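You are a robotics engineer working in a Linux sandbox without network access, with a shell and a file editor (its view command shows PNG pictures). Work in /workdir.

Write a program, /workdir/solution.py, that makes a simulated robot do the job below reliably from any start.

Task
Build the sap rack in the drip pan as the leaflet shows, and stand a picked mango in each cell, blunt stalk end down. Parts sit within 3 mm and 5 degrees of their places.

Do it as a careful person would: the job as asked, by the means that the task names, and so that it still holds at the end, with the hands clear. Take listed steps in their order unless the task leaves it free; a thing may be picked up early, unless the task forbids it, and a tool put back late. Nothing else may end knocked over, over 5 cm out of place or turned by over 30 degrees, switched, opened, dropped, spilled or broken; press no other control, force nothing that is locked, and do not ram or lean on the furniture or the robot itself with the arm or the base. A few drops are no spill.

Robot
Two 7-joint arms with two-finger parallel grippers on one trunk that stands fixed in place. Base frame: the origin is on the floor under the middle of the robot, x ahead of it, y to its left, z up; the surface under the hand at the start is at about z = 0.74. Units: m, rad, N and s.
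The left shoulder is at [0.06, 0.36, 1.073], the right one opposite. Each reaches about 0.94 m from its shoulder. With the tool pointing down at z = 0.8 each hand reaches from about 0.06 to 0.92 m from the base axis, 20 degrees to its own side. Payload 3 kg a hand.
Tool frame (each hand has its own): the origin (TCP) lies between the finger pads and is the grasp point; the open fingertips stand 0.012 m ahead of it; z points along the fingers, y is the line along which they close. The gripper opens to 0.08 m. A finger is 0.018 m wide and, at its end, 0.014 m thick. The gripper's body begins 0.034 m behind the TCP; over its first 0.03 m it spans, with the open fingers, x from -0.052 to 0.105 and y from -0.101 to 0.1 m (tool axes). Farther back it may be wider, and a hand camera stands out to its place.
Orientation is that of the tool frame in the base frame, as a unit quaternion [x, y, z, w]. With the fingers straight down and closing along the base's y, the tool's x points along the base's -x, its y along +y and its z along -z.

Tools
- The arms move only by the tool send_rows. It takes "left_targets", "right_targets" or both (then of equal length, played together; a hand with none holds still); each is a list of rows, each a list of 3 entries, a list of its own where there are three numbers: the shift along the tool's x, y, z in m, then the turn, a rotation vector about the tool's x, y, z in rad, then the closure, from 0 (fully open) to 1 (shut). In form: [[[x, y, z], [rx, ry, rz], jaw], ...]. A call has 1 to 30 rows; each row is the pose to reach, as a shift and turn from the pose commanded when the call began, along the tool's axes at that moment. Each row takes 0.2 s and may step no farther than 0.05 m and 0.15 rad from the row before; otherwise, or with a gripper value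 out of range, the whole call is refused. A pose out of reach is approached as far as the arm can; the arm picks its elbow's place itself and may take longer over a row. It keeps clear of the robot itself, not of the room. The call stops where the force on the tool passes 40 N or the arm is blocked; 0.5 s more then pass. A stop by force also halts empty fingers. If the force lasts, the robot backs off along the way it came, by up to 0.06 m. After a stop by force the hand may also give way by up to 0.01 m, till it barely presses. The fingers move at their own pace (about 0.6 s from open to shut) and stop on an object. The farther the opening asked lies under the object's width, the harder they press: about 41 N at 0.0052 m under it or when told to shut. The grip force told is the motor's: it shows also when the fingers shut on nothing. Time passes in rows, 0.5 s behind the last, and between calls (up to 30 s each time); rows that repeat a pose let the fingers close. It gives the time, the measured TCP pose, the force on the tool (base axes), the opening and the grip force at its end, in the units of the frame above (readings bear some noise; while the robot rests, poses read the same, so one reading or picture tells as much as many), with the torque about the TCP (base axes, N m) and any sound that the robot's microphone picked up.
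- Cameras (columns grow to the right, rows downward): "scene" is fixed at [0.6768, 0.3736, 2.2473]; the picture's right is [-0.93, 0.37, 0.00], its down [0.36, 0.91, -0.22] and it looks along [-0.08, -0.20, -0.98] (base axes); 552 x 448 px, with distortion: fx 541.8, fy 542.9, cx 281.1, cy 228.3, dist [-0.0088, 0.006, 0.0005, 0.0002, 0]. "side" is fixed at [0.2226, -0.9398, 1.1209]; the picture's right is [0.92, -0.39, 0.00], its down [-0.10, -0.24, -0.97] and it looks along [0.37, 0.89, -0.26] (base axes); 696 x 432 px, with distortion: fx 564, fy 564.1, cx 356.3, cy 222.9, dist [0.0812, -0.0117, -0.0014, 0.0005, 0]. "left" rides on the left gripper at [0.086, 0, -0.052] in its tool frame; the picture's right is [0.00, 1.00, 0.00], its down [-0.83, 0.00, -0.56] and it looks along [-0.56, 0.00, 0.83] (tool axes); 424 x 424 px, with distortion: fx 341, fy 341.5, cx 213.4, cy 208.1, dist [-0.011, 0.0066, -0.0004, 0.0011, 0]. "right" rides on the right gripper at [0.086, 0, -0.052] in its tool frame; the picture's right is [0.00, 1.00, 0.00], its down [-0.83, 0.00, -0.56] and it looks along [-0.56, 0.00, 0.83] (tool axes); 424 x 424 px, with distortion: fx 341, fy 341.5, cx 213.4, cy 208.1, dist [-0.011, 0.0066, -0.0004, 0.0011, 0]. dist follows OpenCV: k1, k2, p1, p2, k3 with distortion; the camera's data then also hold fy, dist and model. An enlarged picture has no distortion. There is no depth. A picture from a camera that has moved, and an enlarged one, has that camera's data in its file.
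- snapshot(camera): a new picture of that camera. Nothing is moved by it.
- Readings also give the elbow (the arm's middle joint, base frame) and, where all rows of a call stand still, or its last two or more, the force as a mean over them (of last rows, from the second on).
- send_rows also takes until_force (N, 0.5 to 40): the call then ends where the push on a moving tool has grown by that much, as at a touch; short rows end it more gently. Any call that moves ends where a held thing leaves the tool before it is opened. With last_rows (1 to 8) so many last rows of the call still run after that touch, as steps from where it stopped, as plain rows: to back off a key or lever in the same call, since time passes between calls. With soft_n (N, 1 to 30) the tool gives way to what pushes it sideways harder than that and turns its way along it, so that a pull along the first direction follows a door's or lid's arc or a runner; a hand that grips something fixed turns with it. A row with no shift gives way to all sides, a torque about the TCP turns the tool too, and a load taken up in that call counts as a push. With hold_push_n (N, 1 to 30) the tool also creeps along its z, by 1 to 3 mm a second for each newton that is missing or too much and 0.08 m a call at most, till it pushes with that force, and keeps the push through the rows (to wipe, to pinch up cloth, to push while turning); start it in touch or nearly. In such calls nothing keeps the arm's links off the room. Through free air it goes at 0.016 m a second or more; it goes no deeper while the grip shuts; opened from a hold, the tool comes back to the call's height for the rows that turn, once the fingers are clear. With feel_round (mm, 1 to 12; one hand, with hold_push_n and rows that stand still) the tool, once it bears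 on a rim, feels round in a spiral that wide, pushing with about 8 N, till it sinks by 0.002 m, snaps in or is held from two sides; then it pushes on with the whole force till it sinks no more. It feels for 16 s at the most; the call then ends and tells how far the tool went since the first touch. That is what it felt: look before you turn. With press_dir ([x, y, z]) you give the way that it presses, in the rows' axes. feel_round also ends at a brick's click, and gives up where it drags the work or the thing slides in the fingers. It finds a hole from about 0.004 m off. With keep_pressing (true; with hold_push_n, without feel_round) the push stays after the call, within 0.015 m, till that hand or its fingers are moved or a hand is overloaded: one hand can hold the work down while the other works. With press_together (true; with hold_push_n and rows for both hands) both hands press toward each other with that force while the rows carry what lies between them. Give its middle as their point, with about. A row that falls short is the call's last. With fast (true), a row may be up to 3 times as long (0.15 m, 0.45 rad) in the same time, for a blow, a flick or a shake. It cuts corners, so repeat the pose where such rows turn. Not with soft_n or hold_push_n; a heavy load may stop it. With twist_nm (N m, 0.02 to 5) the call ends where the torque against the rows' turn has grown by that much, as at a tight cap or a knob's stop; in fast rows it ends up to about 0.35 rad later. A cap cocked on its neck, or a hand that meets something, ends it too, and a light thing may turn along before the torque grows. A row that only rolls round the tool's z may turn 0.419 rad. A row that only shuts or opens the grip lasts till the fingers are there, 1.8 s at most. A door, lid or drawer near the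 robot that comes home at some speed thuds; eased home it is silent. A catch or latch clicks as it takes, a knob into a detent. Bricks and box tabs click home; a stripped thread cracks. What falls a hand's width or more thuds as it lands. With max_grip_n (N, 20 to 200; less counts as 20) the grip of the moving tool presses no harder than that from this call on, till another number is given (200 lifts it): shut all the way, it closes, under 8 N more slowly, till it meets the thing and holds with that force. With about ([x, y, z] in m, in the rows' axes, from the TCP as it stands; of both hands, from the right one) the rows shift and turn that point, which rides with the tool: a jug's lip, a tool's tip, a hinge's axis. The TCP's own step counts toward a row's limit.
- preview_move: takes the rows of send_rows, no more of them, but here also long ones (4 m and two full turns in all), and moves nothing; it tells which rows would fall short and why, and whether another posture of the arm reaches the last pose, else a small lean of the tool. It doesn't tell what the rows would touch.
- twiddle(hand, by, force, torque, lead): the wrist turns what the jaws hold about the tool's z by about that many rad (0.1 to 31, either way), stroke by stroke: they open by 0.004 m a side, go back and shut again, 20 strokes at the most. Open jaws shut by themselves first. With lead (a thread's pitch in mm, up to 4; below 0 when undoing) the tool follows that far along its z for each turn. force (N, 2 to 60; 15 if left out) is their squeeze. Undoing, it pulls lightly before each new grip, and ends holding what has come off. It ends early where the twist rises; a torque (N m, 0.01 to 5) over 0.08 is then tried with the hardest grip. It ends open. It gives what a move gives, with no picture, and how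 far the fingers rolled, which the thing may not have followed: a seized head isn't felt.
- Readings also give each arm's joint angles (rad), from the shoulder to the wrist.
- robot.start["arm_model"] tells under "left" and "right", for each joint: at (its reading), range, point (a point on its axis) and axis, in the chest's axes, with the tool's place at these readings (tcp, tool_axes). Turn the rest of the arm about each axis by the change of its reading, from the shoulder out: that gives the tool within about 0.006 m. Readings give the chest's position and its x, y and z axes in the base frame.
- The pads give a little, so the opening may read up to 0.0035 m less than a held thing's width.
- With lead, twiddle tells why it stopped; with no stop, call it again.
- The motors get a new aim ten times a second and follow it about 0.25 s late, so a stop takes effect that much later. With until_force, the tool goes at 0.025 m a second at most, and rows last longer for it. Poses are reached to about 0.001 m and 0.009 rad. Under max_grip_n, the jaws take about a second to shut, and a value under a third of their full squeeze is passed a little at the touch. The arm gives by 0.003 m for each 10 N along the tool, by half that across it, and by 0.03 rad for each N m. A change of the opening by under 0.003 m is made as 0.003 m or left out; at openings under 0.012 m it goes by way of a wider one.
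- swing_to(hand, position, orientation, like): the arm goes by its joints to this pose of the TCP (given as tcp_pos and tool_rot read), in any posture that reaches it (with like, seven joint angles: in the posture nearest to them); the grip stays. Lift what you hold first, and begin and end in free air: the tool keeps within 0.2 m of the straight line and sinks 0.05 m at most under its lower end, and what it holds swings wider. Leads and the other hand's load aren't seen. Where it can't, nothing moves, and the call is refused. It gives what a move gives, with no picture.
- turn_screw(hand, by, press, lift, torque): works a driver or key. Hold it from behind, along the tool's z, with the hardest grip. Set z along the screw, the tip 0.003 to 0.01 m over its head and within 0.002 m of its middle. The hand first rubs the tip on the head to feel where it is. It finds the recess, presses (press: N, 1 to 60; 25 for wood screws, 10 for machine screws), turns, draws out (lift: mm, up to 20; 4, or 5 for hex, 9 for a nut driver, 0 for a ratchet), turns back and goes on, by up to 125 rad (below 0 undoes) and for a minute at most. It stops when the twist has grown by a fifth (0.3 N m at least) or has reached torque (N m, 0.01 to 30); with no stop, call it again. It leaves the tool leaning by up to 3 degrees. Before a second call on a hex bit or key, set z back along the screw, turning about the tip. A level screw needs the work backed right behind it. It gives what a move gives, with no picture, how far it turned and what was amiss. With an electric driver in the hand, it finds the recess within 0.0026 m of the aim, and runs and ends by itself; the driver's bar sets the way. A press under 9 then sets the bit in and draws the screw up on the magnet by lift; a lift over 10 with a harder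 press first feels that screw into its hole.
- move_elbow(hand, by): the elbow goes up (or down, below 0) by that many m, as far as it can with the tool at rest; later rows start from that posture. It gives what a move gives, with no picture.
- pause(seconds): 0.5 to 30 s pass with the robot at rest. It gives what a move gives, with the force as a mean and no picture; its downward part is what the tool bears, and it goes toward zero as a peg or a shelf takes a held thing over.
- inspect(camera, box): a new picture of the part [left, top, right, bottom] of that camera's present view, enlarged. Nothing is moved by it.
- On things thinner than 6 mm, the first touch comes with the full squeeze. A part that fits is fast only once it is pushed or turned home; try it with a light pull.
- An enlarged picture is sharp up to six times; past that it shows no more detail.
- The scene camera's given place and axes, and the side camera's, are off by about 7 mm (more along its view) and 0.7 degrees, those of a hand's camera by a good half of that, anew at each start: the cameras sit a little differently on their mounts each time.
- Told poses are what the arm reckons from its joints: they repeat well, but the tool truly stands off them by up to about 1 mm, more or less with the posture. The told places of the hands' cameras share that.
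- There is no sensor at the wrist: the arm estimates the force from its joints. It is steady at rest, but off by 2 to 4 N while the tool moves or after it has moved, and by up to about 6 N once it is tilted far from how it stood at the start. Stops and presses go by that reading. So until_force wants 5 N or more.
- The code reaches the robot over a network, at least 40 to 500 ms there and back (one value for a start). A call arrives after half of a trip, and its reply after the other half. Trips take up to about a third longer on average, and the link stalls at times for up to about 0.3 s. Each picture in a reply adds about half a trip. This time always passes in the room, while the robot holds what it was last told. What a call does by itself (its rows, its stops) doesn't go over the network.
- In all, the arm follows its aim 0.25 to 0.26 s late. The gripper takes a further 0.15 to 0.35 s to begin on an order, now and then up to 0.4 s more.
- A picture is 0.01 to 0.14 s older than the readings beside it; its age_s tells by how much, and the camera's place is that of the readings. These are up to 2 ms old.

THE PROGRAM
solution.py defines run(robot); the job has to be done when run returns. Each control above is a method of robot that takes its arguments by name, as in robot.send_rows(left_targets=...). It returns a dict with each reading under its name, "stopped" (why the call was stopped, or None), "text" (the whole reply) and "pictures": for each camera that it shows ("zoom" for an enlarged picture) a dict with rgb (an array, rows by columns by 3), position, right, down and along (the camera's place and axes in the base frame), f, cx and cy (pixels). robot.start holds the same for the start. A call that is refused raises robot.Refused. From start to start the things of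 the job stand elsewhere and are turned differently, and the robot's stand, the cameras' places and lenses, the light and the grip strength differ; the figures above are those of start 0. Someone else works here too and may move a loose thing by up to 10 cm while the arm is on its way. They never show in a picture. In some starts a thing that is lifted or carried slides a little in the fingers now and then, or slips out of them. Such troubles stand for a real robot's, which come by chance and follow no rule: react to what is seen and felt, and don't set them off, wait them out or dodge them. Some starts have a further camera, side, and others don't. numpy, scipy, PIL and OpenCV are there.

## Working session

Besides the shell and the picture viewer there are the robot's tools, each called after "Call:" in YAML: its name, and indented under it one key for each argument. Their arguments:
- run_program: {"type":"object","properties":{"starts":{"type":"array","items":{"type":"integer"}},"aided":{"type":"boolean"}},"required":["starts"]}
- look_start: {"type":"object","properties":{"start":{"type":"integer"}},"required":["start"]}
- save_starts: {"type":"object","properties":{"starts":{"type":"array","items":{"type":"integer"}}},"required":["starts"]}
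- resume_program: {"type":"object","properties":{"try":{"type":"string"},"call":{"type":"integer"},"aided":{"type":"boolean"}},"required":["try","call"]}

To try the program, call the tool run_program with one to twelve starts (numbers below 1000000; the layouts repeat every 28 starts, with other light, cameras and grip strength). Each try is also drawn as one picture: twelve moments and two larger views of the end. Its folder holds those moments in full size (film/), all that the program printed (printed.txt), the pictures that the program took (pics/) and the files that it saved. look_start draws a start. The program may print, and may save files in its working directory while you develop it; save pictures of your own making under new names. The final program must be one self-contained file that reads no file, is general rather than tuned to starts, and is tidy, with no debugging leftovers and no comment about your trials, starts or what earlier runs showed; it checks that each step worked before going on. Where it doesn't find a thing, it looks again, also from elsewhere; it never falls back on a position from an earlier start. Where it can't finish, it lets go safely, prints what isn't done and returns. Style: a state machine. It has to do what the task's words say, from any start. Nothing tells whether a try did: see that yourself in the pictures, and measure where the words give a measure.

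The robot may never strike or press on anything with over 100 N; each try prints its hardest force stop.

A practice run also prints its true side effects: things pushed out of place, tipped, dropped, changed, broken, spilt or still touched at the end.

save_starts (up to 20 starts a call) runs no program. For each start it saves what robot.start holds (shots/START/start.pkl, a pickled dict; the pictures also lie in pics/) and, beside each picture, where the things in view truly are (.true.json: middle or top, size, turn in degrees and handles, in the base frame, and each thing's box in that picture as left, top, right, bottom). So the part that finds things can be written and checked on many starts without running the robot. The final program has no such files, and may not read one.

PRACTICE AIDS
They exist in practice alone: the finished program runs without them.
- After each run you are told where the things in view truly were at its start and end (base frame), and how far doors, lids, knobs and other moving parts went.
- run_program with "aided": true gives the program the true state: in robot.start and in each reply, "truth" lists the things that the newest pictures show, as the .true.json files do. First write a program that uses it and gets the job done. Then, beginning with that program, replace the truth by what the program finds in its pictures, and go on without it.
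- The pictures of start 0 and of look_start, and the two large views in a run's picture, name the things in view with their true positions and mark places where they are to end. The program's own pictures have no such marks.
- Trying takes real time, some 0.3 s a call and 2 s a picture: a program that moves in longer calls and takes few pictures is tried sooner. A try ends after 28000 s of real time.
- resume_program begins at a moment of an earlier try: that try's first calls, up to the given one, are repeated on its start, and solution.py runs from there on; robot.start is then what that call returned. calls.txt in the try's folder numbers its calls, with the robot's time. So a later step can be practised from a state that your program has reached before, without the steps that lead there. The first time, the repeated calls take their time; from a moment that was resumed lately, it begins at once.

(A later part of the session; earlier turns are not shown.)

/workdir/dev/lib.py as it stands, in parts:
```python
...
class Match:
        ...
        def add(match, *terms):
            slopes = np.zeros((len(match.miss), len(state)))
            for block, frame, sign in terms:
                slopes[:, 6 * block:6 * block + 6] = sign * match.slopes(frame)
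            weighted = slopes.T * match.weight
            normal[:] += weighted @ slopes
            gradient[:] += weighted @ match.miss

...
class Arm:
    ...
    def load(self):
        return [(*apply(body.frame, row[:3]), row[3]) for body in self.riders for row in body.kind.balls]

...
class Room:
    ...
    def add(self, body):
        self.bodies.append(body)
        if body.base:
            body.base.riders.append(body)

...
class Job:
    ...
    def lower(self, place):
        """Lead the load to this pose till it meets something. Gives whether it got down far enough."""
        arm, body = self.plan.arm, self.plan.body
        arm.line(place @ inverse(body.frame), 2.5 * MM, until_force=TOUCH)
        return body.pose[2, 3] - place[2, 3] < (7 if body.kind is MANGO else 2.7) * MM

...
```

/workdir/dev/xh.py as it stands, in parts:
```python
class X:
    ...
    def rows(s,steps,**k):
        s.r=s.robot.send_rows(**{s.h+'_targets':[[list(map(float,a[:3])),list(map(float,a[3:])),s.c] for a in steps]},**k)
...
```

Call:
run_program:
  starts: [170,169,174,176,185,188,191,194]
  aided: true

```text
start 170: the program ran to its end; ended at 1482 s after 815 calls; force stops 0; side effects: none; picture: runs/052_start170/film.png
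truly, at the start (base frame, m): drip pan middle [0.496, 0.1, 0.753], turned -13.0 degrees; end plate middle [0.457, -0.175, 0.795], turned -5.0 degrees; end plate middle [0.453, -0.217, 0.795], turned -5.0 degrees; cell divider middle [0.469, -0.05, 0.766], turned -5.0 degrees; cell divider middle [0.465, -0.091, 0.766], turned -5.0 degrees; cell divider middle [0.461, -0.133, 0.766], turned -5.0 degrees; bearer rod middle [0.596, 0.447, 0.761], turned -105.0 degrees; side rail middle [0.678, 0.425, 0.766], turned -105.0 degrees; bearer rod middle [0.637, 0.436, 0.761], turned -105.0 degrees; side rail middle [0.718, 0.414, 0.766], turned -105.0 degrees; picked mango middle [0.622, -0.168, 0.763], turned -9.0 degrees; picked mango middle [0.785, -0.269, 0.763], turned 12.0 degrees; picked mango middle [0.558, -0.324, 0.763], turned 10.0 degrees; picked mango middle [0.74, 0.088, 0.763], turned -86.0 degrees; rail rest middle [0.657, 0.43, 0.751], turned -105.0 degrees; plate stand middle [0.461, -0.133, 0.75], turned -95.0 degrees
truly, at the end (base frame, m): drip pan middle [0.496, 0.1, 0.753], turned -13.0 degrees; end plate middle [0.362, 0.132, 0.792], turned 77.0 degrees; end plate middle [0.63, 0.067, 0.792], turned 77.0 degrees; cell divider middle [0.496, 0.099, 0.821], turned -103.0 degrees; cell divider middle [0.563, 0.083, 0.822], turned 77.0 degrees; cell divider middle [0.429, 0.115, 0.821], turned 77.0 degrees; bearer rod middle [0.493, 0.082, 0.784], turned -13.0 degrees; side rail middle [0.504, 0.133, 0.821], turned -14.0 degrees; bearer rod middle [0.502, 0.116, 0.784], turned -13.0 degrees; side rail middle [0.488, 0.066, 0.821], turned -13.0 degrees; picked mango middle [0.465, 0.107, 0.838], turned 141.0 degrees; picked mango middle [0.391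, 0.125, 0.838], turned 49.0 degrees; picked mango middle [0.589, 0.076, 0.839], turned 18.0 degrees; picked mango middle [0.529, 0.099, 0.839], turned -96.0 degrees
carry: a thing has slipped out of the fingers
insert: test drop
insert: test drop
insert: test drop
The rack is built and the mangoes stand in it.

start 169: the program ran to its end; ended at 1192 s after 704 calls; force stops 0; side effects: none; picture: runs/052_start169/film.png
truly, at the start (base frame, m): drip pan middle [0.602, -0.063, 0.753], turned -98.0 degrees; end plate middle [0.513, -0.416, 0.795], turned -19.0 degrees; end plate middle [0.499, -0.455, 0.795], turned -19.0 degrees; cell divider middle [0.554, -0.297, 0.766], turned -19.0 degrees; cell divider middle [0.54, -0.336, 0.766], turned -19.0 degrees; cell divider middle [0.526, -0.376, 0.766], turned -19.0 degrees; bearer rod middle [0.688, 0.311, 0.761], turned -74.0 degrees; side rail middle [0.769, 0.334, 0.766], turned -74.0 degrees; bearer rod middle [0.728, 0.323, 0.761], turned -74.0 degrees; side rail middle [0.81, 0.345, 0.766], turned -74.0 degrees; picked mango middle [0.77, -0.259, 0.763], turned 3.0 degrees; picked mango middle [0.711, -0.374, 0.763], turned -5.0 degrees; picked mango middle [0.691, -0.48, 0.763], turned -13.0 degrees; picked mango middle [0.773, -0.113, 0.763], turned -59.0 degrees; plate stand middle [0.526, -0.376, 0.75], turned -109.0 degrees; rail rest middle [0.749, 0.329, 0.751], turned -74.0 degrees
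truly, at the end (base frame, m): drip pan middle [0.602, -0.063, 0.753], turned -98.0 degrees; end plate middle [0.584, -0.2, 0.792], turned -8.0 degrees; end plate middle [0.621, 0.074, 0.792], turned 172.0 degrees; cell divider middle [0.612, 0.005, 0.822], turned -8.0 degrees; cell divider middle [0.593, -0.132, 0.822], turned -7.0 degrees; cell divider middle [0.602, -0.064, 0.822], turned -8.0 degrees; bearer rod middle [0.585, -0.062, 0.784], turned -98.0 degrees; side rail middle [0.568, -0.059, 0.822], turned -98.0 degrees; bearer rod middle [0.62, -0.066, 0.784], turned -98.0 degrees; side rail middle [0.636, -0.068, 0.821], turned -98.0 degrees; picked mango middle [0.598, -0.034, 0.837], turned 23.0 degrees; picked mango middle [0.589, -0.167, 0.84], turned -9.0 degrees; picked mango middle [0.601, -0.096, 0.84], turned -129.0 degrees; picked mango middle [0.614, 0.037, 0.838], turned 4.0 degrees
insert: test drop
insert: test drop
insert: test drop
The rack is built and the mangoes stand in it.

start 174: the program ran to its end; ended at 1181 s after 752 calls; force stops 0; side effects: none; picture: runs/052_start174/film.png
truly, at the start (base frame, m): drip pan middle [0.63, 0.054, 0.753], turned 157.0 degrees; end plate middle [0.663, -0.258, 0.795], turned 1.0 degrees; end plate middle [0.664, -0.3, 0.795], turned 1.0 degrees; cell divider middle [0.659, -0.132, 0.766], turned 1.0 degrees; cell divider middle [0.66, -0.174, 0.766], turned 1.0 degrees; cell divider middle [0.662, -0.216, 0.766], turned 1.0 degrees; bearer rod middle [0.724, 0.407, 0.761], turned -72.0 degrees; side rail middle [0.804, 0.433, 0.766], turned -72.0 degrees; bearer rod middle [0.764, 0.42, 0.761], turned -72.0 degrees; side rail middle [0.844, 0.447, 0.766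], turned -72.0 degrees; picked mango middle [0.808, -0.169, 0.763], turned -8.0 degrees; picked mango middle [0.853, -0.261, 0.763], turned 4.0 degrees; picked mango middle [0.811, -0.378, 0.763], turned -24.0 degrees; picked mango middle [0.885, 0.062, 0.763], turned -94.0 degrees; plate stand middle [0.662, -0.216, 0.75], turned -89.0 degrees; rail rest middle [0.784, 0.427, 0.751], turned -72.0 degrees
truly, at the end (base frame, m): drip pan middle [0.63, 0.054, 0.753], turned 157.0 degrees; end plate middle [0.503, 0.107, 0.792], turned 67.0 degrees; end plate middle [0.756, -0.002, 0.792], turned 67.0 degrees; cell divider middle [0.566, 0.08, 0.821], turned 67.0 degrees; cell divider middle [0.63, 0.052, 0.821], turned 67.0 degrees; cell divider middle [0.693, 0.025, 0.821], turned -113.0 degrees; bearer rod middle [0.638, 0.068, 0.784], turned -23.0 degrees; side rail middle [0.643, 0.084, 0.821], turned -23.0 degrees; bearer rod middle [0.623, 0.036, 0.784], turned -23.0 degrees; side rail middle [0.616, 0.021, 0.821], turned -23.0 degrees; picked mango middle [0.668, 0.032, 0.84], turned 157.0 degrees; picked mango middle [0.531, 0.093, 0.84], turned -117.0 degrees; picked mango middle [0.601, 0.059, 0.837], turned 103.0 degrees; picked mango middle [0.729, 0.007, 0.838], turned 128.0 degrees
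grasp: a thing has slipped out of the fingers
insert: test drop
insert: test drop
insert: test drop
The rack is built and the mangoes stand in it.

start 176: the program ran to its end; ended at 1122 s after 740 calls; force stops 0; side effects: none; picture: runs/052_start176/film.png
truly, at the start (base frame, m): drip pan middle [0.66, 0.108, 0.753], turned -82.0 degrees; end plate middle [0.542, -0.276, 0.795], turned -32.0 degrees; end plate middle [0.52, -0.311, 0.795], turned -32.0 degrees; cell divider middle [0.609, -0.169, 0.766], turned -32.0 degrees; cell divider middle [0.587, -0.205, 0.766], turned -32.0 degrees; cell divider middle [0.565, -0.24, 0.766], turned -32.0 degrees; bearer rod middle [0.629, 0.499, 0.761], turned -108.0 degrees; side rail middle [0.709, 0.473, 0.766], turned -108.0 degrees; bearer rod middle [0.669, 0.486, 0.761], turned -108.0 degrees; side rail middle [0.749, 0.46, 0.766], turned -108.0 degrees; picked mango middle [0.795, -0.14, 0.763], turned 6.0 degrees; picked mango middle [0.766, -0.218, 0.763], turned 0.0 degrees; picked mango middle [0.854, -0.327, 0.763], turned -32.0 degrees; picked mango middle [0.83, 0.033, 0.763], turned -109.0 degrees; plate stand middle [0.565, -0.24, 0.75], turned -122.0 degrees; rail rest middle [0.689, 0.479, 0.751], turned -108.0 degrees
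truly, at the end (base frame, m): drip pan middle [0.66, 0.108, 0.753], turned -82.0 degrees; end plate middle [0.642, 0.245, 0.792], turned 8.0 degrees; end plate middle [0.679, -0.028, 0.792], turned 8.0 degrees; cell divider middle [0.651, 0.177, 0.822], turned 8.0 degrees; cell divider middle [0.661, 0.108, 0.821], turned -172.0 degrees; cell divider middle [0.67, 0.04, 0.821], turned -172.0 degrees; bearer rod middle [0.643, 0.106, 0.784], turned -82.0 degrees; side rail middle [0.626, 0.104, 0.821], turned -82.0 degrees; bearer rod middle [0.678, 0.111, 0.784], turned -82.0 degrees; side rail middle [0.695, 0.113, 0.821], turned -82.0 degrees; picked mango middle [0.68, 0.004, 0.841], turned 161.0 degrees; picked mango middle [0.646, 0.205, 0.837], turned 100.0 degrees; picked mango middle [0.671, 0.074, 0.84], turned -149.0 degrees; picked mango middle [0.662, 0.147, 0.839], turned -128.0 degrees
insert: test drop
insert: test drop
insert: test drop
The rack is built and the mangoes stand in it.

start 185: the program ran to its end; ended at 1202 s after 691 calls; force stops 0; side effects: none; picture: runs/052_start185/film.png
truly, at the start (base frame, m): drip pan middle [0.539, 0.119, 0.753], turned -167.0 degrees; end plate middle [0.485, -0.179, 0.795], turned 20.0 degrees; end plate middle [0.499, -0.219, 0.795], turned 20.0 degrees; cell divider middle [0.442, -0.061, 0.766], turned 20.0 degrees; cell divider middle [0.456, -0.1, 0.766], turned 20.0 degrees; cell divider middle [0.471, -0.14, 0.766], turned 20.0 degrees; bearer rod middle [0.61, 0.48, 0.761], turned -110.0 degrees; side rail middle [0.689, 0.451, 0.766], turned -110.0 degrees; bearer rod middle [0.649, 0.466, 0.761], turned -110.0 degrees; side rail middle [0.728, 0.436, 0.766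], turned -110.0 degrees; picked mango middle [0.643, -0.125, 0.763], turned 2.0 degrees; picked mango middle [0.818, -0.127, 0.763], turned 0.0 degrees; picked mango middle [0.7, -0.276, 0.763], turned 31.0 degrees; picked mango middle [0.774, -0.005, 0.763], turned -92.0 degrees; plate stand middle [0.471, -0.14, 0.75], turned -70.0 degrees; rail rest middle [0.669, 0.458, 0.751], turned -110.0 degrees
truly, at the end (base frame, m): drip pan middle [0.539, 0.119, 0.753], turned -167.0 degrees; end plate middle [0.674, 0.15, 0.792], turned 103.0 degrees; end plate middle [0.405, 0.088, 0.792], turned 103.0 degrees; cell divider middle [0.539, 0.119, 0.822], turned 103.0 degrees; cell divider middle [0.606, 0.134, 0.822], turned 103.0 degrees; cell divider middle [0.472, 0.103, 0.821], turned 103.0 degrees; bearer rod middle [0.543, 0.102, 0.784], turned 13.0 degrees; side rail middle [0.547, 0.085, 0.821], turned -167.0 degrees; bearer rod middle [0.535, 0.136, 0.784], turned 13.0 degrees; side rail middle [0.531, 0.152, 0.821], turned 13.0 degrees; picked mango middle [0.634, 0.14, 0.838], turned 45.0 degrees; picked mango middle [0.566, 0.119, 0.84], turned 58.0 degrees; picked mango middle [0.511, 0.112, 0.839], turned -129.0 degrees; picked mango middle [0.438, 0.092, 0.84], turned -10.0 degrees
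insert: test drop
insert: test drop
insert: test drop
The rack is built and the mangoes stand in it.

start 188: the program ran to its end; ended at 1081 s after 717 calls; force stops 0; side effects: none; picture: runs/052_start188/film.png
truly, at the start (base frame, m): drip pan middle [0.495, 0.075, 0.753], turned 166.0 degrees; end plate middle [0.532, -0.234, 0.795], turned 5.0 degrees; end plate middle [0.536, -0.276, 0.795], turned 5.0 degrees; cell divider middle [0.521, -0.108, 0.766], turned 5.0 degrees; cell divider middle [0.525, -0.15, 0.766], turned 5.0 degrees; cell divider middle [0.529, -0.192, 0.766], turned 5.0 degrees; bearer rod middle [0.595, 0.393, 0.761], turned -87.0 degrees; side rail middle [0.68, 0.397, 0.766], turned -87.0 degrees; bearer rod middle [0.637, 0.395, 0.761], turned -87.0 degrees; side rail middle [0.722, 0.399, 0.766], turned -87.0 degrees; picked mango middle [0.667, -0.165, 0.763], turned -11.0 degrees; picked mango middle [0.689, -0.264, 0.763], turned -5.0 degrees; picked mango middle [0.578, -0.365, 0.763], turned 4.0 degrees; picked mango middle [0.717, 0.119, 0.763], turned -89.0 degrees; rail rest middle [0.659, 0.396, 0.751], turned -87.0 degrees; plate stand middle [0.529, -0.192, 0.75], turned -85.0 degrees
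truly, at the end (base frame, m): drip pan middle [0.495, 0.075, 0.753], turned 166.0 degrees; end plate middle [0.362, 0.109, 0.792], turned 76.0 degrees; end plate middle [0.629, 0.042, 0.792], turned 76.0 degrees; cell divider middle [0.428, 0.093, 0.821], turned 76.0 degrees; cell divider middle [0.562, 0.059, 0.821], turned 76.0 degrees; cell divider middle [0.495, 0.076, 0.821], turned 76.0 degrees; bearer rod middle [0.5, 0.092, 0.784], turned -14.0 degrees; side rail middle [0.504, 0.109, 0.821], turned -14.0 degrees; bearer rod middle [0.491, 0.059, 0.784], turned -14.0 degrees; side rail middle [0.487, 0.042, 0.821], turned -14.0 degrees; picked mango middle [0.526, 0.07, 0.84], turned 1.0 degrees; picked mango middle [0.465, 0.088, 0.841], turned -133.0 degrees; picked mango middle [0.404, 0.105, 0.841], turned -159.0 degrees; picked mango middle [0.593, 0.053, 0.838], turned -45.0 degrees
insert: test drop
insert: test drop
insert: test drop
The rack is built and the mangoes stand in it.

start 191: the program ran to its end; ended at 1094 s after 725 calls; force stops 0; side effects: none; picture: runs/052_start191/film.png
truly, at the start (base frame, m): drip pan middle [0.524, -0.066, 0.753], turned 18.0 degrees; end plate middle [0.618, -0.376, 0.795], turned 35.0 degrees; end plate middle [0.643, -0.41, 0.795], turned 35.0 degrees; cell divider middle [0.546, -0.273, 0.766], turned 35.0 degrees; cell divider middle [0.57, -0.308, 0.766], turned 35.0 degrees; cell divider middle [0.594, -0.342, 0.766], turned 35.0 degrees; bearer rod middle [0.59, 0.308, 0.761], turned -79.0 degrees; side rail middle [0.673, 0.325, 0.766], turned -79.0 degrees; bearer rod middle [0.631, 0.316, 0.761], turned -79.0 degrees; side rail middle [0.714, 0.333, 0.766],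 turned -79.0 degrees; picked mango middle [0.797, -0.264, 0.763], turned 12.0 degrees; picked mango middle [0.78, -0.369, 0.763], turned -18.0 degrees; picked mango middle [0.778, -0.498, 0.763], turned 18.0 degrees; picked mango middle [0.767, -0.126, 0.763], turned -78.0 degrees; rail rest middle [0.653, 0.32, 0.751], turned -79.0 degrees; plate stand middle [0.594, -0.342, 0.75], turned -55.0 degrees
truly, at the end (base frame, m): drip pan middle [0.524, -0.066, 0.753], turned 18.0 degrees; end plate middle [0.393, -0.11, 0.792], turned 109.0 degrees; end plate middle [0.655, -0.022, 0.792], turned 109.0 degrees; cell divider middle [0.524, -0.066, 0.821], turned 108.0 degrees; cell divider middle [0.589, -0.044, 0.821], turned 109.0 degrees; cell divider middle [0.458, -0.088, 0.821], turned 109.0 degrees; bearer rod middle [0.517, -0.05, 0.784], turned -161.0 degrees; side rail middle [0.535, -0.099, 0.821], turned -161.0 degrees; bearer rod middle [0.529, -0.083, 0.784], turned -161.0 degrees; side rail middle [0.513, -0.033, 0.821], turned -161.0 degrees; picked mango middle [0.427, -0.105, 0.839], turned 117.0 degrees; picked mango middle [0.553, -0.055, 0.838], turned -14.0 degrees; picked mango middle [0.487, -0.084, 0.838], turned 59.0 degrees; picked mango middle [0.626, -0.031, 0.838], turned -136.0 degrees
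insert: test drop
insert: test drop
insert: test drop
approach: the mango is not where it was
The rack is built and the mangoes stand in it.

start 194: the program ran to its end; ended at 1396 s after 808 calls; force stops 0; side effects: sap mango broken; picture: runs/052_start194/film.png
truly, at the start (base frame, m): drip pan middle [0.583, 0.016, 0.753], turned 17.0 degrees; end plate middle [0.527, -0.329, 0.795], turned -1.0 degrees; end plate middle [0.526, -0.371, 0.795], turned -1.0 degrees; cell divider middle [0.529, -0.203, 0.766], turned -1.0 degrees; cell divider middle [0.529, -0.245, 0.766], turned -1.0 degrees; cell divider middle [0.528, -0.287, 0.766], turned -1.0 degrees; bearer rod middle [0.524, 0.344, 0.761], turned -109.0 degrees; side rail middle [0.604, 0.317, 0.766], turned -109.0 degrees; bearer rod middle [0.564, 0.331, 0.761], turned -109.0 degrees; side rail middle [0.644, 0.303, 0.766], turned -109.0 degrees; picked mango middle [0.859, -0.266, 0.763], turned 35.0 degrees; picked mango middle [0.689, -0.269, 0.763], turned -16.0 degrees; picked mango middle [0.814, -0.455, 0.763], turned -23.0 degrees; picked mango middle [0.855, 0.036, 0.763], turned -107.0 degrees; plate stand middle [0.528, -0.287, 0.75], turned -91.0 degrees; rail rest middle [0.584, 0.324, 0.751], turned -109.0 degrees
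truly, at the end (base frame, m): drip pan middle [0.583, 0.016, 0.753], turned 17.0 degrees; end plate middle [0.715, 0.057, 0.792], turned 107.0 degrees; end plate middle [0.451, -0.025, 0.792], turned 107.0 degrees; cell divider middle [0.648, 0.036, 0.822], turned 107.0 degrees; cell divider middle [0.583, 0.016, 0.822], turned 107.0 degrees; cell divider middle [0.517, -0.005, 0.822], turned 107.0 degrees; bearer rod middle [0.589, -0.001, 0.784], turned -163.0 degrees; side rail middle [0.593, -0.017, 0.821], turned -163.0 degrees; bearer rod middle [0.577, 0.033, 0.784], turned -163.0 degrees; side rail middle [0.572, 0.049, 0.822], turned -163.0 degrees; picked mango middle [0.491, -0.013, 0.84], turned -96.0 degrees; picked mango middle [0.552, 0.015, 0.836], turned -118.0 degrees; picked mango middle [0.624, 0.025, 0.838], turned -166.0 degrees; picked mango middle [0.675, 0.045, 0.838], turned 37.0 degrees
insert: test drop
insert: test drop
insert: test drop
approach: the mango is not where it was
The rack is built and the mangoes stand in it.
```

```bash
cd /workdir; s=194; awk '/plan .* mango seat [0-9]/{f=1} f' runs/052_start$s/debug.txt | grep -E "plan |NOTE|SETBACK|mango in pan|stopped| g ([4-9]|[1-9][0-9])\." | grep -v "test drop" | sed -E 's/ \[ ?-?[0-9. -]+\]$//; s/axis \[[^]]*\]//; s/plan (.)[a-z]* mango/P\1/; s/ at \[[^]]*\]//' | cut -c1-80 | tr '\n' ';'; echo; echo; for s in 169 170 174 176 185 188 191 194; do grep -B1 "== straighten" runs/052_start$s/debug.txt | grep -o "w 0.*" | tr '\n' ';'; echo -n " | "; grep -E "NOTE slumped" runs/052_start$s/debug.txt | sed 's/.*slumped//' | tr '\n' ','; echo -n " | "; grep TRUTH runs/052_start$s/debug.txt | grep -o "mango [^;]*" | grep -o "t[0-9]* h.*" | tr '\n' ';'; echo; done
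```

```text
[428] Pl seat 3 cost 2.2 lean 26 x -15 camx 0.9 az 135;[443] left F [ 2.4 -1.3  0.3] w 0.0493 g 12.9;[444] left F [ 0.6  0.9 -1.7] w 0.0493 g 12.5;[455] Pl seat 3 cost 1.4 lean 26 x -15 camx 0.9 az 135;[464] NOTE SABOTAGE 3 0;[495] Pr seat 2 cost 4.6 lean 38 x -15 camx 0.8 az -45;[511] right F [ 0.2 -1.4  1.3] w 0.0493 g 15.2;[512] right F [ 0.1 -0.5 -1.2] w 0.0493 g 14.7;[526] right F [ 0.3 -2.5 -0.1] w 0.0493 g 15.2;[526] NOTE SABOTAGE 2 -0.069;[558] NOTE slumped 1 15 ;[558] Pl seat 1 cost 1.4 lean 60 x -26 camx -0.5 az -75;[566] NOTE slumped 1 13 ;[566] Pr seat 1 cost 1.2 lean 60 x -26 camx -0.5 az -60;[582] right F [-2.8  1.6  0.4] w 0.0462 g 17.1;[583] right F [-1.9 -0.4 -1.5] w 0.0462 g 13.3;[590] mango in pan [-35.61  -0.55  99.84]  lean 2;[590] Pr seat 0 cost 3.9 lean 20 x -19 camx -0.9 az -90;[602] right F [-0.2 -2.1  2.1] w 0.0481 g 9.9;[603] right F [-0.1 -1.6 -1. ] w 0.0481 g 10.7;[615] right F [ 1.5 -2.   0.8] w 0.0481 g 10.7;[615] NOTE SABOTAGE 0 0;[647] NOTE slumped 0 15 ;[647] Pl seat 0 cost 2.2 lean 60 x -26 camx -0.5 az -90;[652] NOTE slumped 0 16 ;[652] Pl seat 0 cost 2.5 lean 60 x -26 camx 0.5 az -75;[666] left F [-1.3  0.8  0.5] w 0.046 g 13.5;[667] left F [-0.8  0.8 -1.2] w 0.046 g 13.3;[673] mango in pan [-98.37  -1.43  99.86]  lean 2;[673] Pr seat None cost 1.9 lean 20 x 0 camx -0.9 az 54;[688] right F [ 0.5 -1.3  0. ] w 0.0561 g 18.4;[689] right F [ 0.3 -2.8 -2.8] w 0.0529 g 9.6;[693] right F [0.8 0.  3.4] w 0.0529 g 9.7;[696] Pr seat 2 cost 4.6 lean 48 x -15 camx 0.7 az -60;[711] right F [ 0.4 -2.2  0.2] w 0.0487 g 10.5;[712] right F [ 0.1 -0.7 -1.8] w 0.0487 g 11.3;[729] right F [ 1.1 -2.7 -0.3] w 0.0487 g 12.0;[737] mango in pan [41.5  -4.36 97.51]  lean 13;[737] NOTE slumped 2 13 ;[737] Pl seat 2 cost 1.5 lean 60 x -26 camx -0.5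 az -60;[752] left F [2.4 0.7 1.5] w 0.046 g 12.6;[753] left F [ 3.4 -0.1  0.8] w 0.046 g 13.0;[759] mango in pan [42.44 -3.29 98.58]  lean 8;[766] NOTE slumped 1 20 ;[766] Pl seat 1 cost 4.9 lean 60 x -32 camx -0.5 az -60;[770] SETBACK the mango is not where it was;

w 0.0469 g 16.3; |  3 14 , | t97 h129;t90 h123;t90 h119;t91 h119;
w 0.0466 g 14.6; |  3 13 , | t91 h120;t89 h119;t80 h126;t95 h126;
 |  | t80 h126;t90 h121;t100 h128;t86 h127;
w 0.0454 g 17.2;w 0.0466 g 14.5;w 0.0466 g 12.1; |  3 20 , 1 15 , 1 14 , | t92 h123;t85 h130;t90 h123;t90 h124;
w 0.0445 g 13.7;w 0.0475 g 14.5; |  3 13 , 1 17 , | t82 h127;t95 h129;t86 h122;t91 h119;
w 0.0474 g 12.6;w 0.0474 g 16.7;w 0.0451 g 14.8; |  1 17 , 2 14 , 1 12 , | t88 h121;t93 h123;t101 h126;t91 h123;
w 0.0473 g 14.8;w 0.0449 g 15.3; |  3 14 , 2 12 , 2 27 , | t92 h121;t92 h122;t96 h126;t86 h125;
w 0.0462 g 17.1;w 0.046 g 13.5;w 0.046 g 12.6; |  1 15 , 1 13 , 0 15 , 0 16 , 2 13 , 1 20 , | t86 h125;t71 h131;t83 h129;t81 h129;
```

```bash
cd /workdir; cat > dev/t16.py <<'EOF'
import pickle,sys,collections
st,log=pickle.load(open('runs/052_start194/log.pkl','rb'))
seen=set()
for i,(c,k,r) in enumerate(log,1):
    for t in r.get('truth',[]) if c=='inspect' else []:
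        if 'mango' in t['name']:
            key=(t['name'],tuple(t['size']),tuple(sorted(t)))
            if key not in seen: seen.add(key); print(i,t)
    if i>425 and any(w in r.get('text','').lower() for w in ('sound','heard','crack','thud','squel')): print(i,c,r['text'][-120:].replace('\n',' '))
for i in list(range(579,585))+list(range(686,691)):
    c,k,r=log[i-1]; rows=k.get('right_targets'); print(i,c,rows and round(80*(1-rows[-1][2]),1),k.get('max_grip_n'),r.get('right_gripper_width'),r.get('right_grip_force'))
EOF
python3 dev/t16.py; grep -E "^\[(6[78][0-9]|69[0-6])\] fit" runs/052_start194/debug.txt | cut -c1-130
```

```text
4 {'name': 'picked mango', 'centre': [0.859, -0.266, 0.763], 'size': [0.118, 0.056, 0.05], 'yaw': 35.0, 'tilt': 6, 'foot_top_z': [0.732, 0.794]}
465 send_rows 4.189] chest position: [0.0001, -0.0, 1.073] chest axes: [[1.0, 0.0, 0.0], [0.0, 1.0, 0.0], [0.0, 0.0, 1.0]] heard: thud
579 send_rows 62.4 None 0.064 0.1
580 send_rows 62.4 None 0.064 0.0
581 send_rows 62.4 None 0.064 0.0
582 send_rows 44.3 20 0.0462 17.1
583 send_rows 44.3 None 0.0462 13.3
584 send_rows 56.2 None 0.0563 0.0
686 send_rows 72.6 None 0.0731 0.0
687 send_rows 72.6 None 0.0731 0.1
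688 send_rows 51.7 20 0.0561 18.4
689 send_rows 51.7 None 0.0529 9.6
690 send_rows 51.7 None 0.0529 9.8
[673] fit496 drip pan share 0.65 moved [ 1.1   1.15 -0.06 -0.17 -0.07  0.1 ] at [583.29  16.05 740.22] 17.3
[673] fit497 mango share 0.82 moved [ 1.35  2.12 -5.11 -6.89  0.91  1.73] at [489.62 -14.87 839.83] -21.3
[678] fit498 mango share 1.00 moved [-0.41  0.23  0.54  0.   -0.21 -0.45] at [ 813.06 -454.12  763.89] -23.3
[678] fit499 mango share 1.00 moved [-0.2  -0.04  0.19 -0.   -0.08  0.04] at [ 812.84 -454.07  764.05] -23.3
[680] fit500 mango share 0.94 moved [ 0.83  1.16  0.22 -0.01  0.33  0.23] at [ 814.04 -453.31  764.36] -23.0
[680] fit501 mango share 0.94 moved [-0.09 -0.03  0.08 -0.01  0.19  0.01] at [ 813.94 -453.3   764.43] -23.0
```

```bash
cd /workdir; printf 'def run(robot):\n    robot.pause(seconds=1)\n' > solution.py; sed -n '575,590p;686,690p' runs/052_start194/calls.txt | tr '\n' ';'
```

```text
575 931.9 s send_rows;576 932.8 s send_rows;577 933.8 s send_rows;578 936.1 s send_rows;579 937.0 s send_rows;580 938.0 s send_rows;581 938.9 s send_rows;582 941.0 s send_rows;583 942.4 s send_rows;584 943.9 s send_rows;585 946.4 s send_rows;586 947.9 s send_rows;587 948.1 s inspect;588 950.4 s swing_to;589 952.5 s swing_to;590 952.8 s inspect;686 1149.3 s send_rows;687 1150.3 s send_rows;688 1152.3 s send_rows;689 1154.0 s send_rows;690 1155.7 s send_rows;
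```

Call:
resume_program:
  try: "052_start194"
  call: 590

```text
start 194: the program ran to its end; ended at 955 s after 1 calls; force stops 0; side effects: none; picture: runs/053_start194/film.png
truly, at the start (base frame, m): drip pan middle [0.583, 0.016, 0.753], turned 17.0 degrees; end plate middle [0.527, -0.329, 0.795], turned -1.0 degrees; end plate middle [0.526, -0.371, 0.795], turned -1.0 degrees; cell divider middle [0.529, -0.203, 0.766], turned -1.0 degrees; cell divider middle [0.529, -0.245, 0.766], turned -1.0 degrees; cell divider middle [0.528, -0.287, 0.766], turned -1.0 degrees; bearer rod middle [0.524, 0.344, 0.761], turned -109.0 degrees; side rail middle [0.604, 0.317, 0.766], turned -109.0 degrees; bearer rod middle [0.564, 0.331, 0.761], turned -109.0 degrees; side rail middle [0.644, 0.303, 0.766], turned -109.0 degrees; picked mango middle [0.859, -0.266, 0.763], turned 35.0 degrees; picked mango middle [0.689, -0.269, 0.763], turned -16.0 degrees; picked mango middle [0.814, -0.455, 0.763], turned -23.0 degrees; picked mango middle [0.855, 0.036, 0.763], turned -107.0 degrees; plate stand middle [0.528, -0.287, 0.75], turned -91.0 degrees; rail rest middle [0.584, 0.324, 0.751], turned -109.0 degrees
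truly, at the end (base frame, m): drip pan middle [0.583, 0.016, 0.753], turned 17.0 degrees; end plate middle [0.714, 0.057, 0.792], turned 107.0 degrees; end plate middle [0.451, -0.026, 0.792], turned 107.0 degrees; cell divider middle [0.648, 0.036, 0.821], turned 107.0 degrees; cell divider middle [0.582, 0.015, 0.821], turned 107.0 degrees; cell divider middle [0.517, -0.006, 0.821], turned 107.0 degrees; bearer rod middle [0.589, -0.001, 0.784], turned -163.0 degrees; side rail middle [0.593, -0.018, 0.821], turned -162.0 degrees; bearer rod middle [0.578, 0.032, 0.784], turned -163.0 degrees; side rail middle [0.572, 0.048, 0.821], turned -163.0 degrees; picked mango middle [0.859, -0.266, 0.763], turned 35.0 degrees; picked mango middle [0.548, 0.003, 0.839], turned -130.0 degrees; picked mango middle [0.814, -0.455, 0.763], turned -23.0 degrees; picked mango middle [0.674, 0.045, 0.839], turned 32.0 degrees; plate stand middle [0.528, -0.287, 0.75], turned -91.0 degrees; rail rest middle [0.584, 0.324, 0.751], turned -109.0 degrees
```

```bash
cd /workdir; ls; ls runs | tail -30; cat solution.py | head; wc -l src/*.py
```

```text
build.sh
dev
pics
runs
shots
solution.py
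src
start0
049_start146
049_start147
049_start148
049_start149
049_start150
049_start151
049_start152
049_start167
050_start168
050_start170
050_start172
050_start175
050_start179
050_start183
051_start168
051_start170
051_start172
051_start175
051_start179
051_start183
052_start169
052_start170
052_start174
052_start176
052_start185
052_start188
052_start191
052_start194
053_start194
src_049_backup
def run(robot):
    robot.pause(seconds=1)
    99 src/a_head.py
   312 src/b_shapes.py
   512 src/c_vision.py
   301 src/d_arm.py
   523 src/e_room.py
   656 src/f_job.py
  2403 total
```

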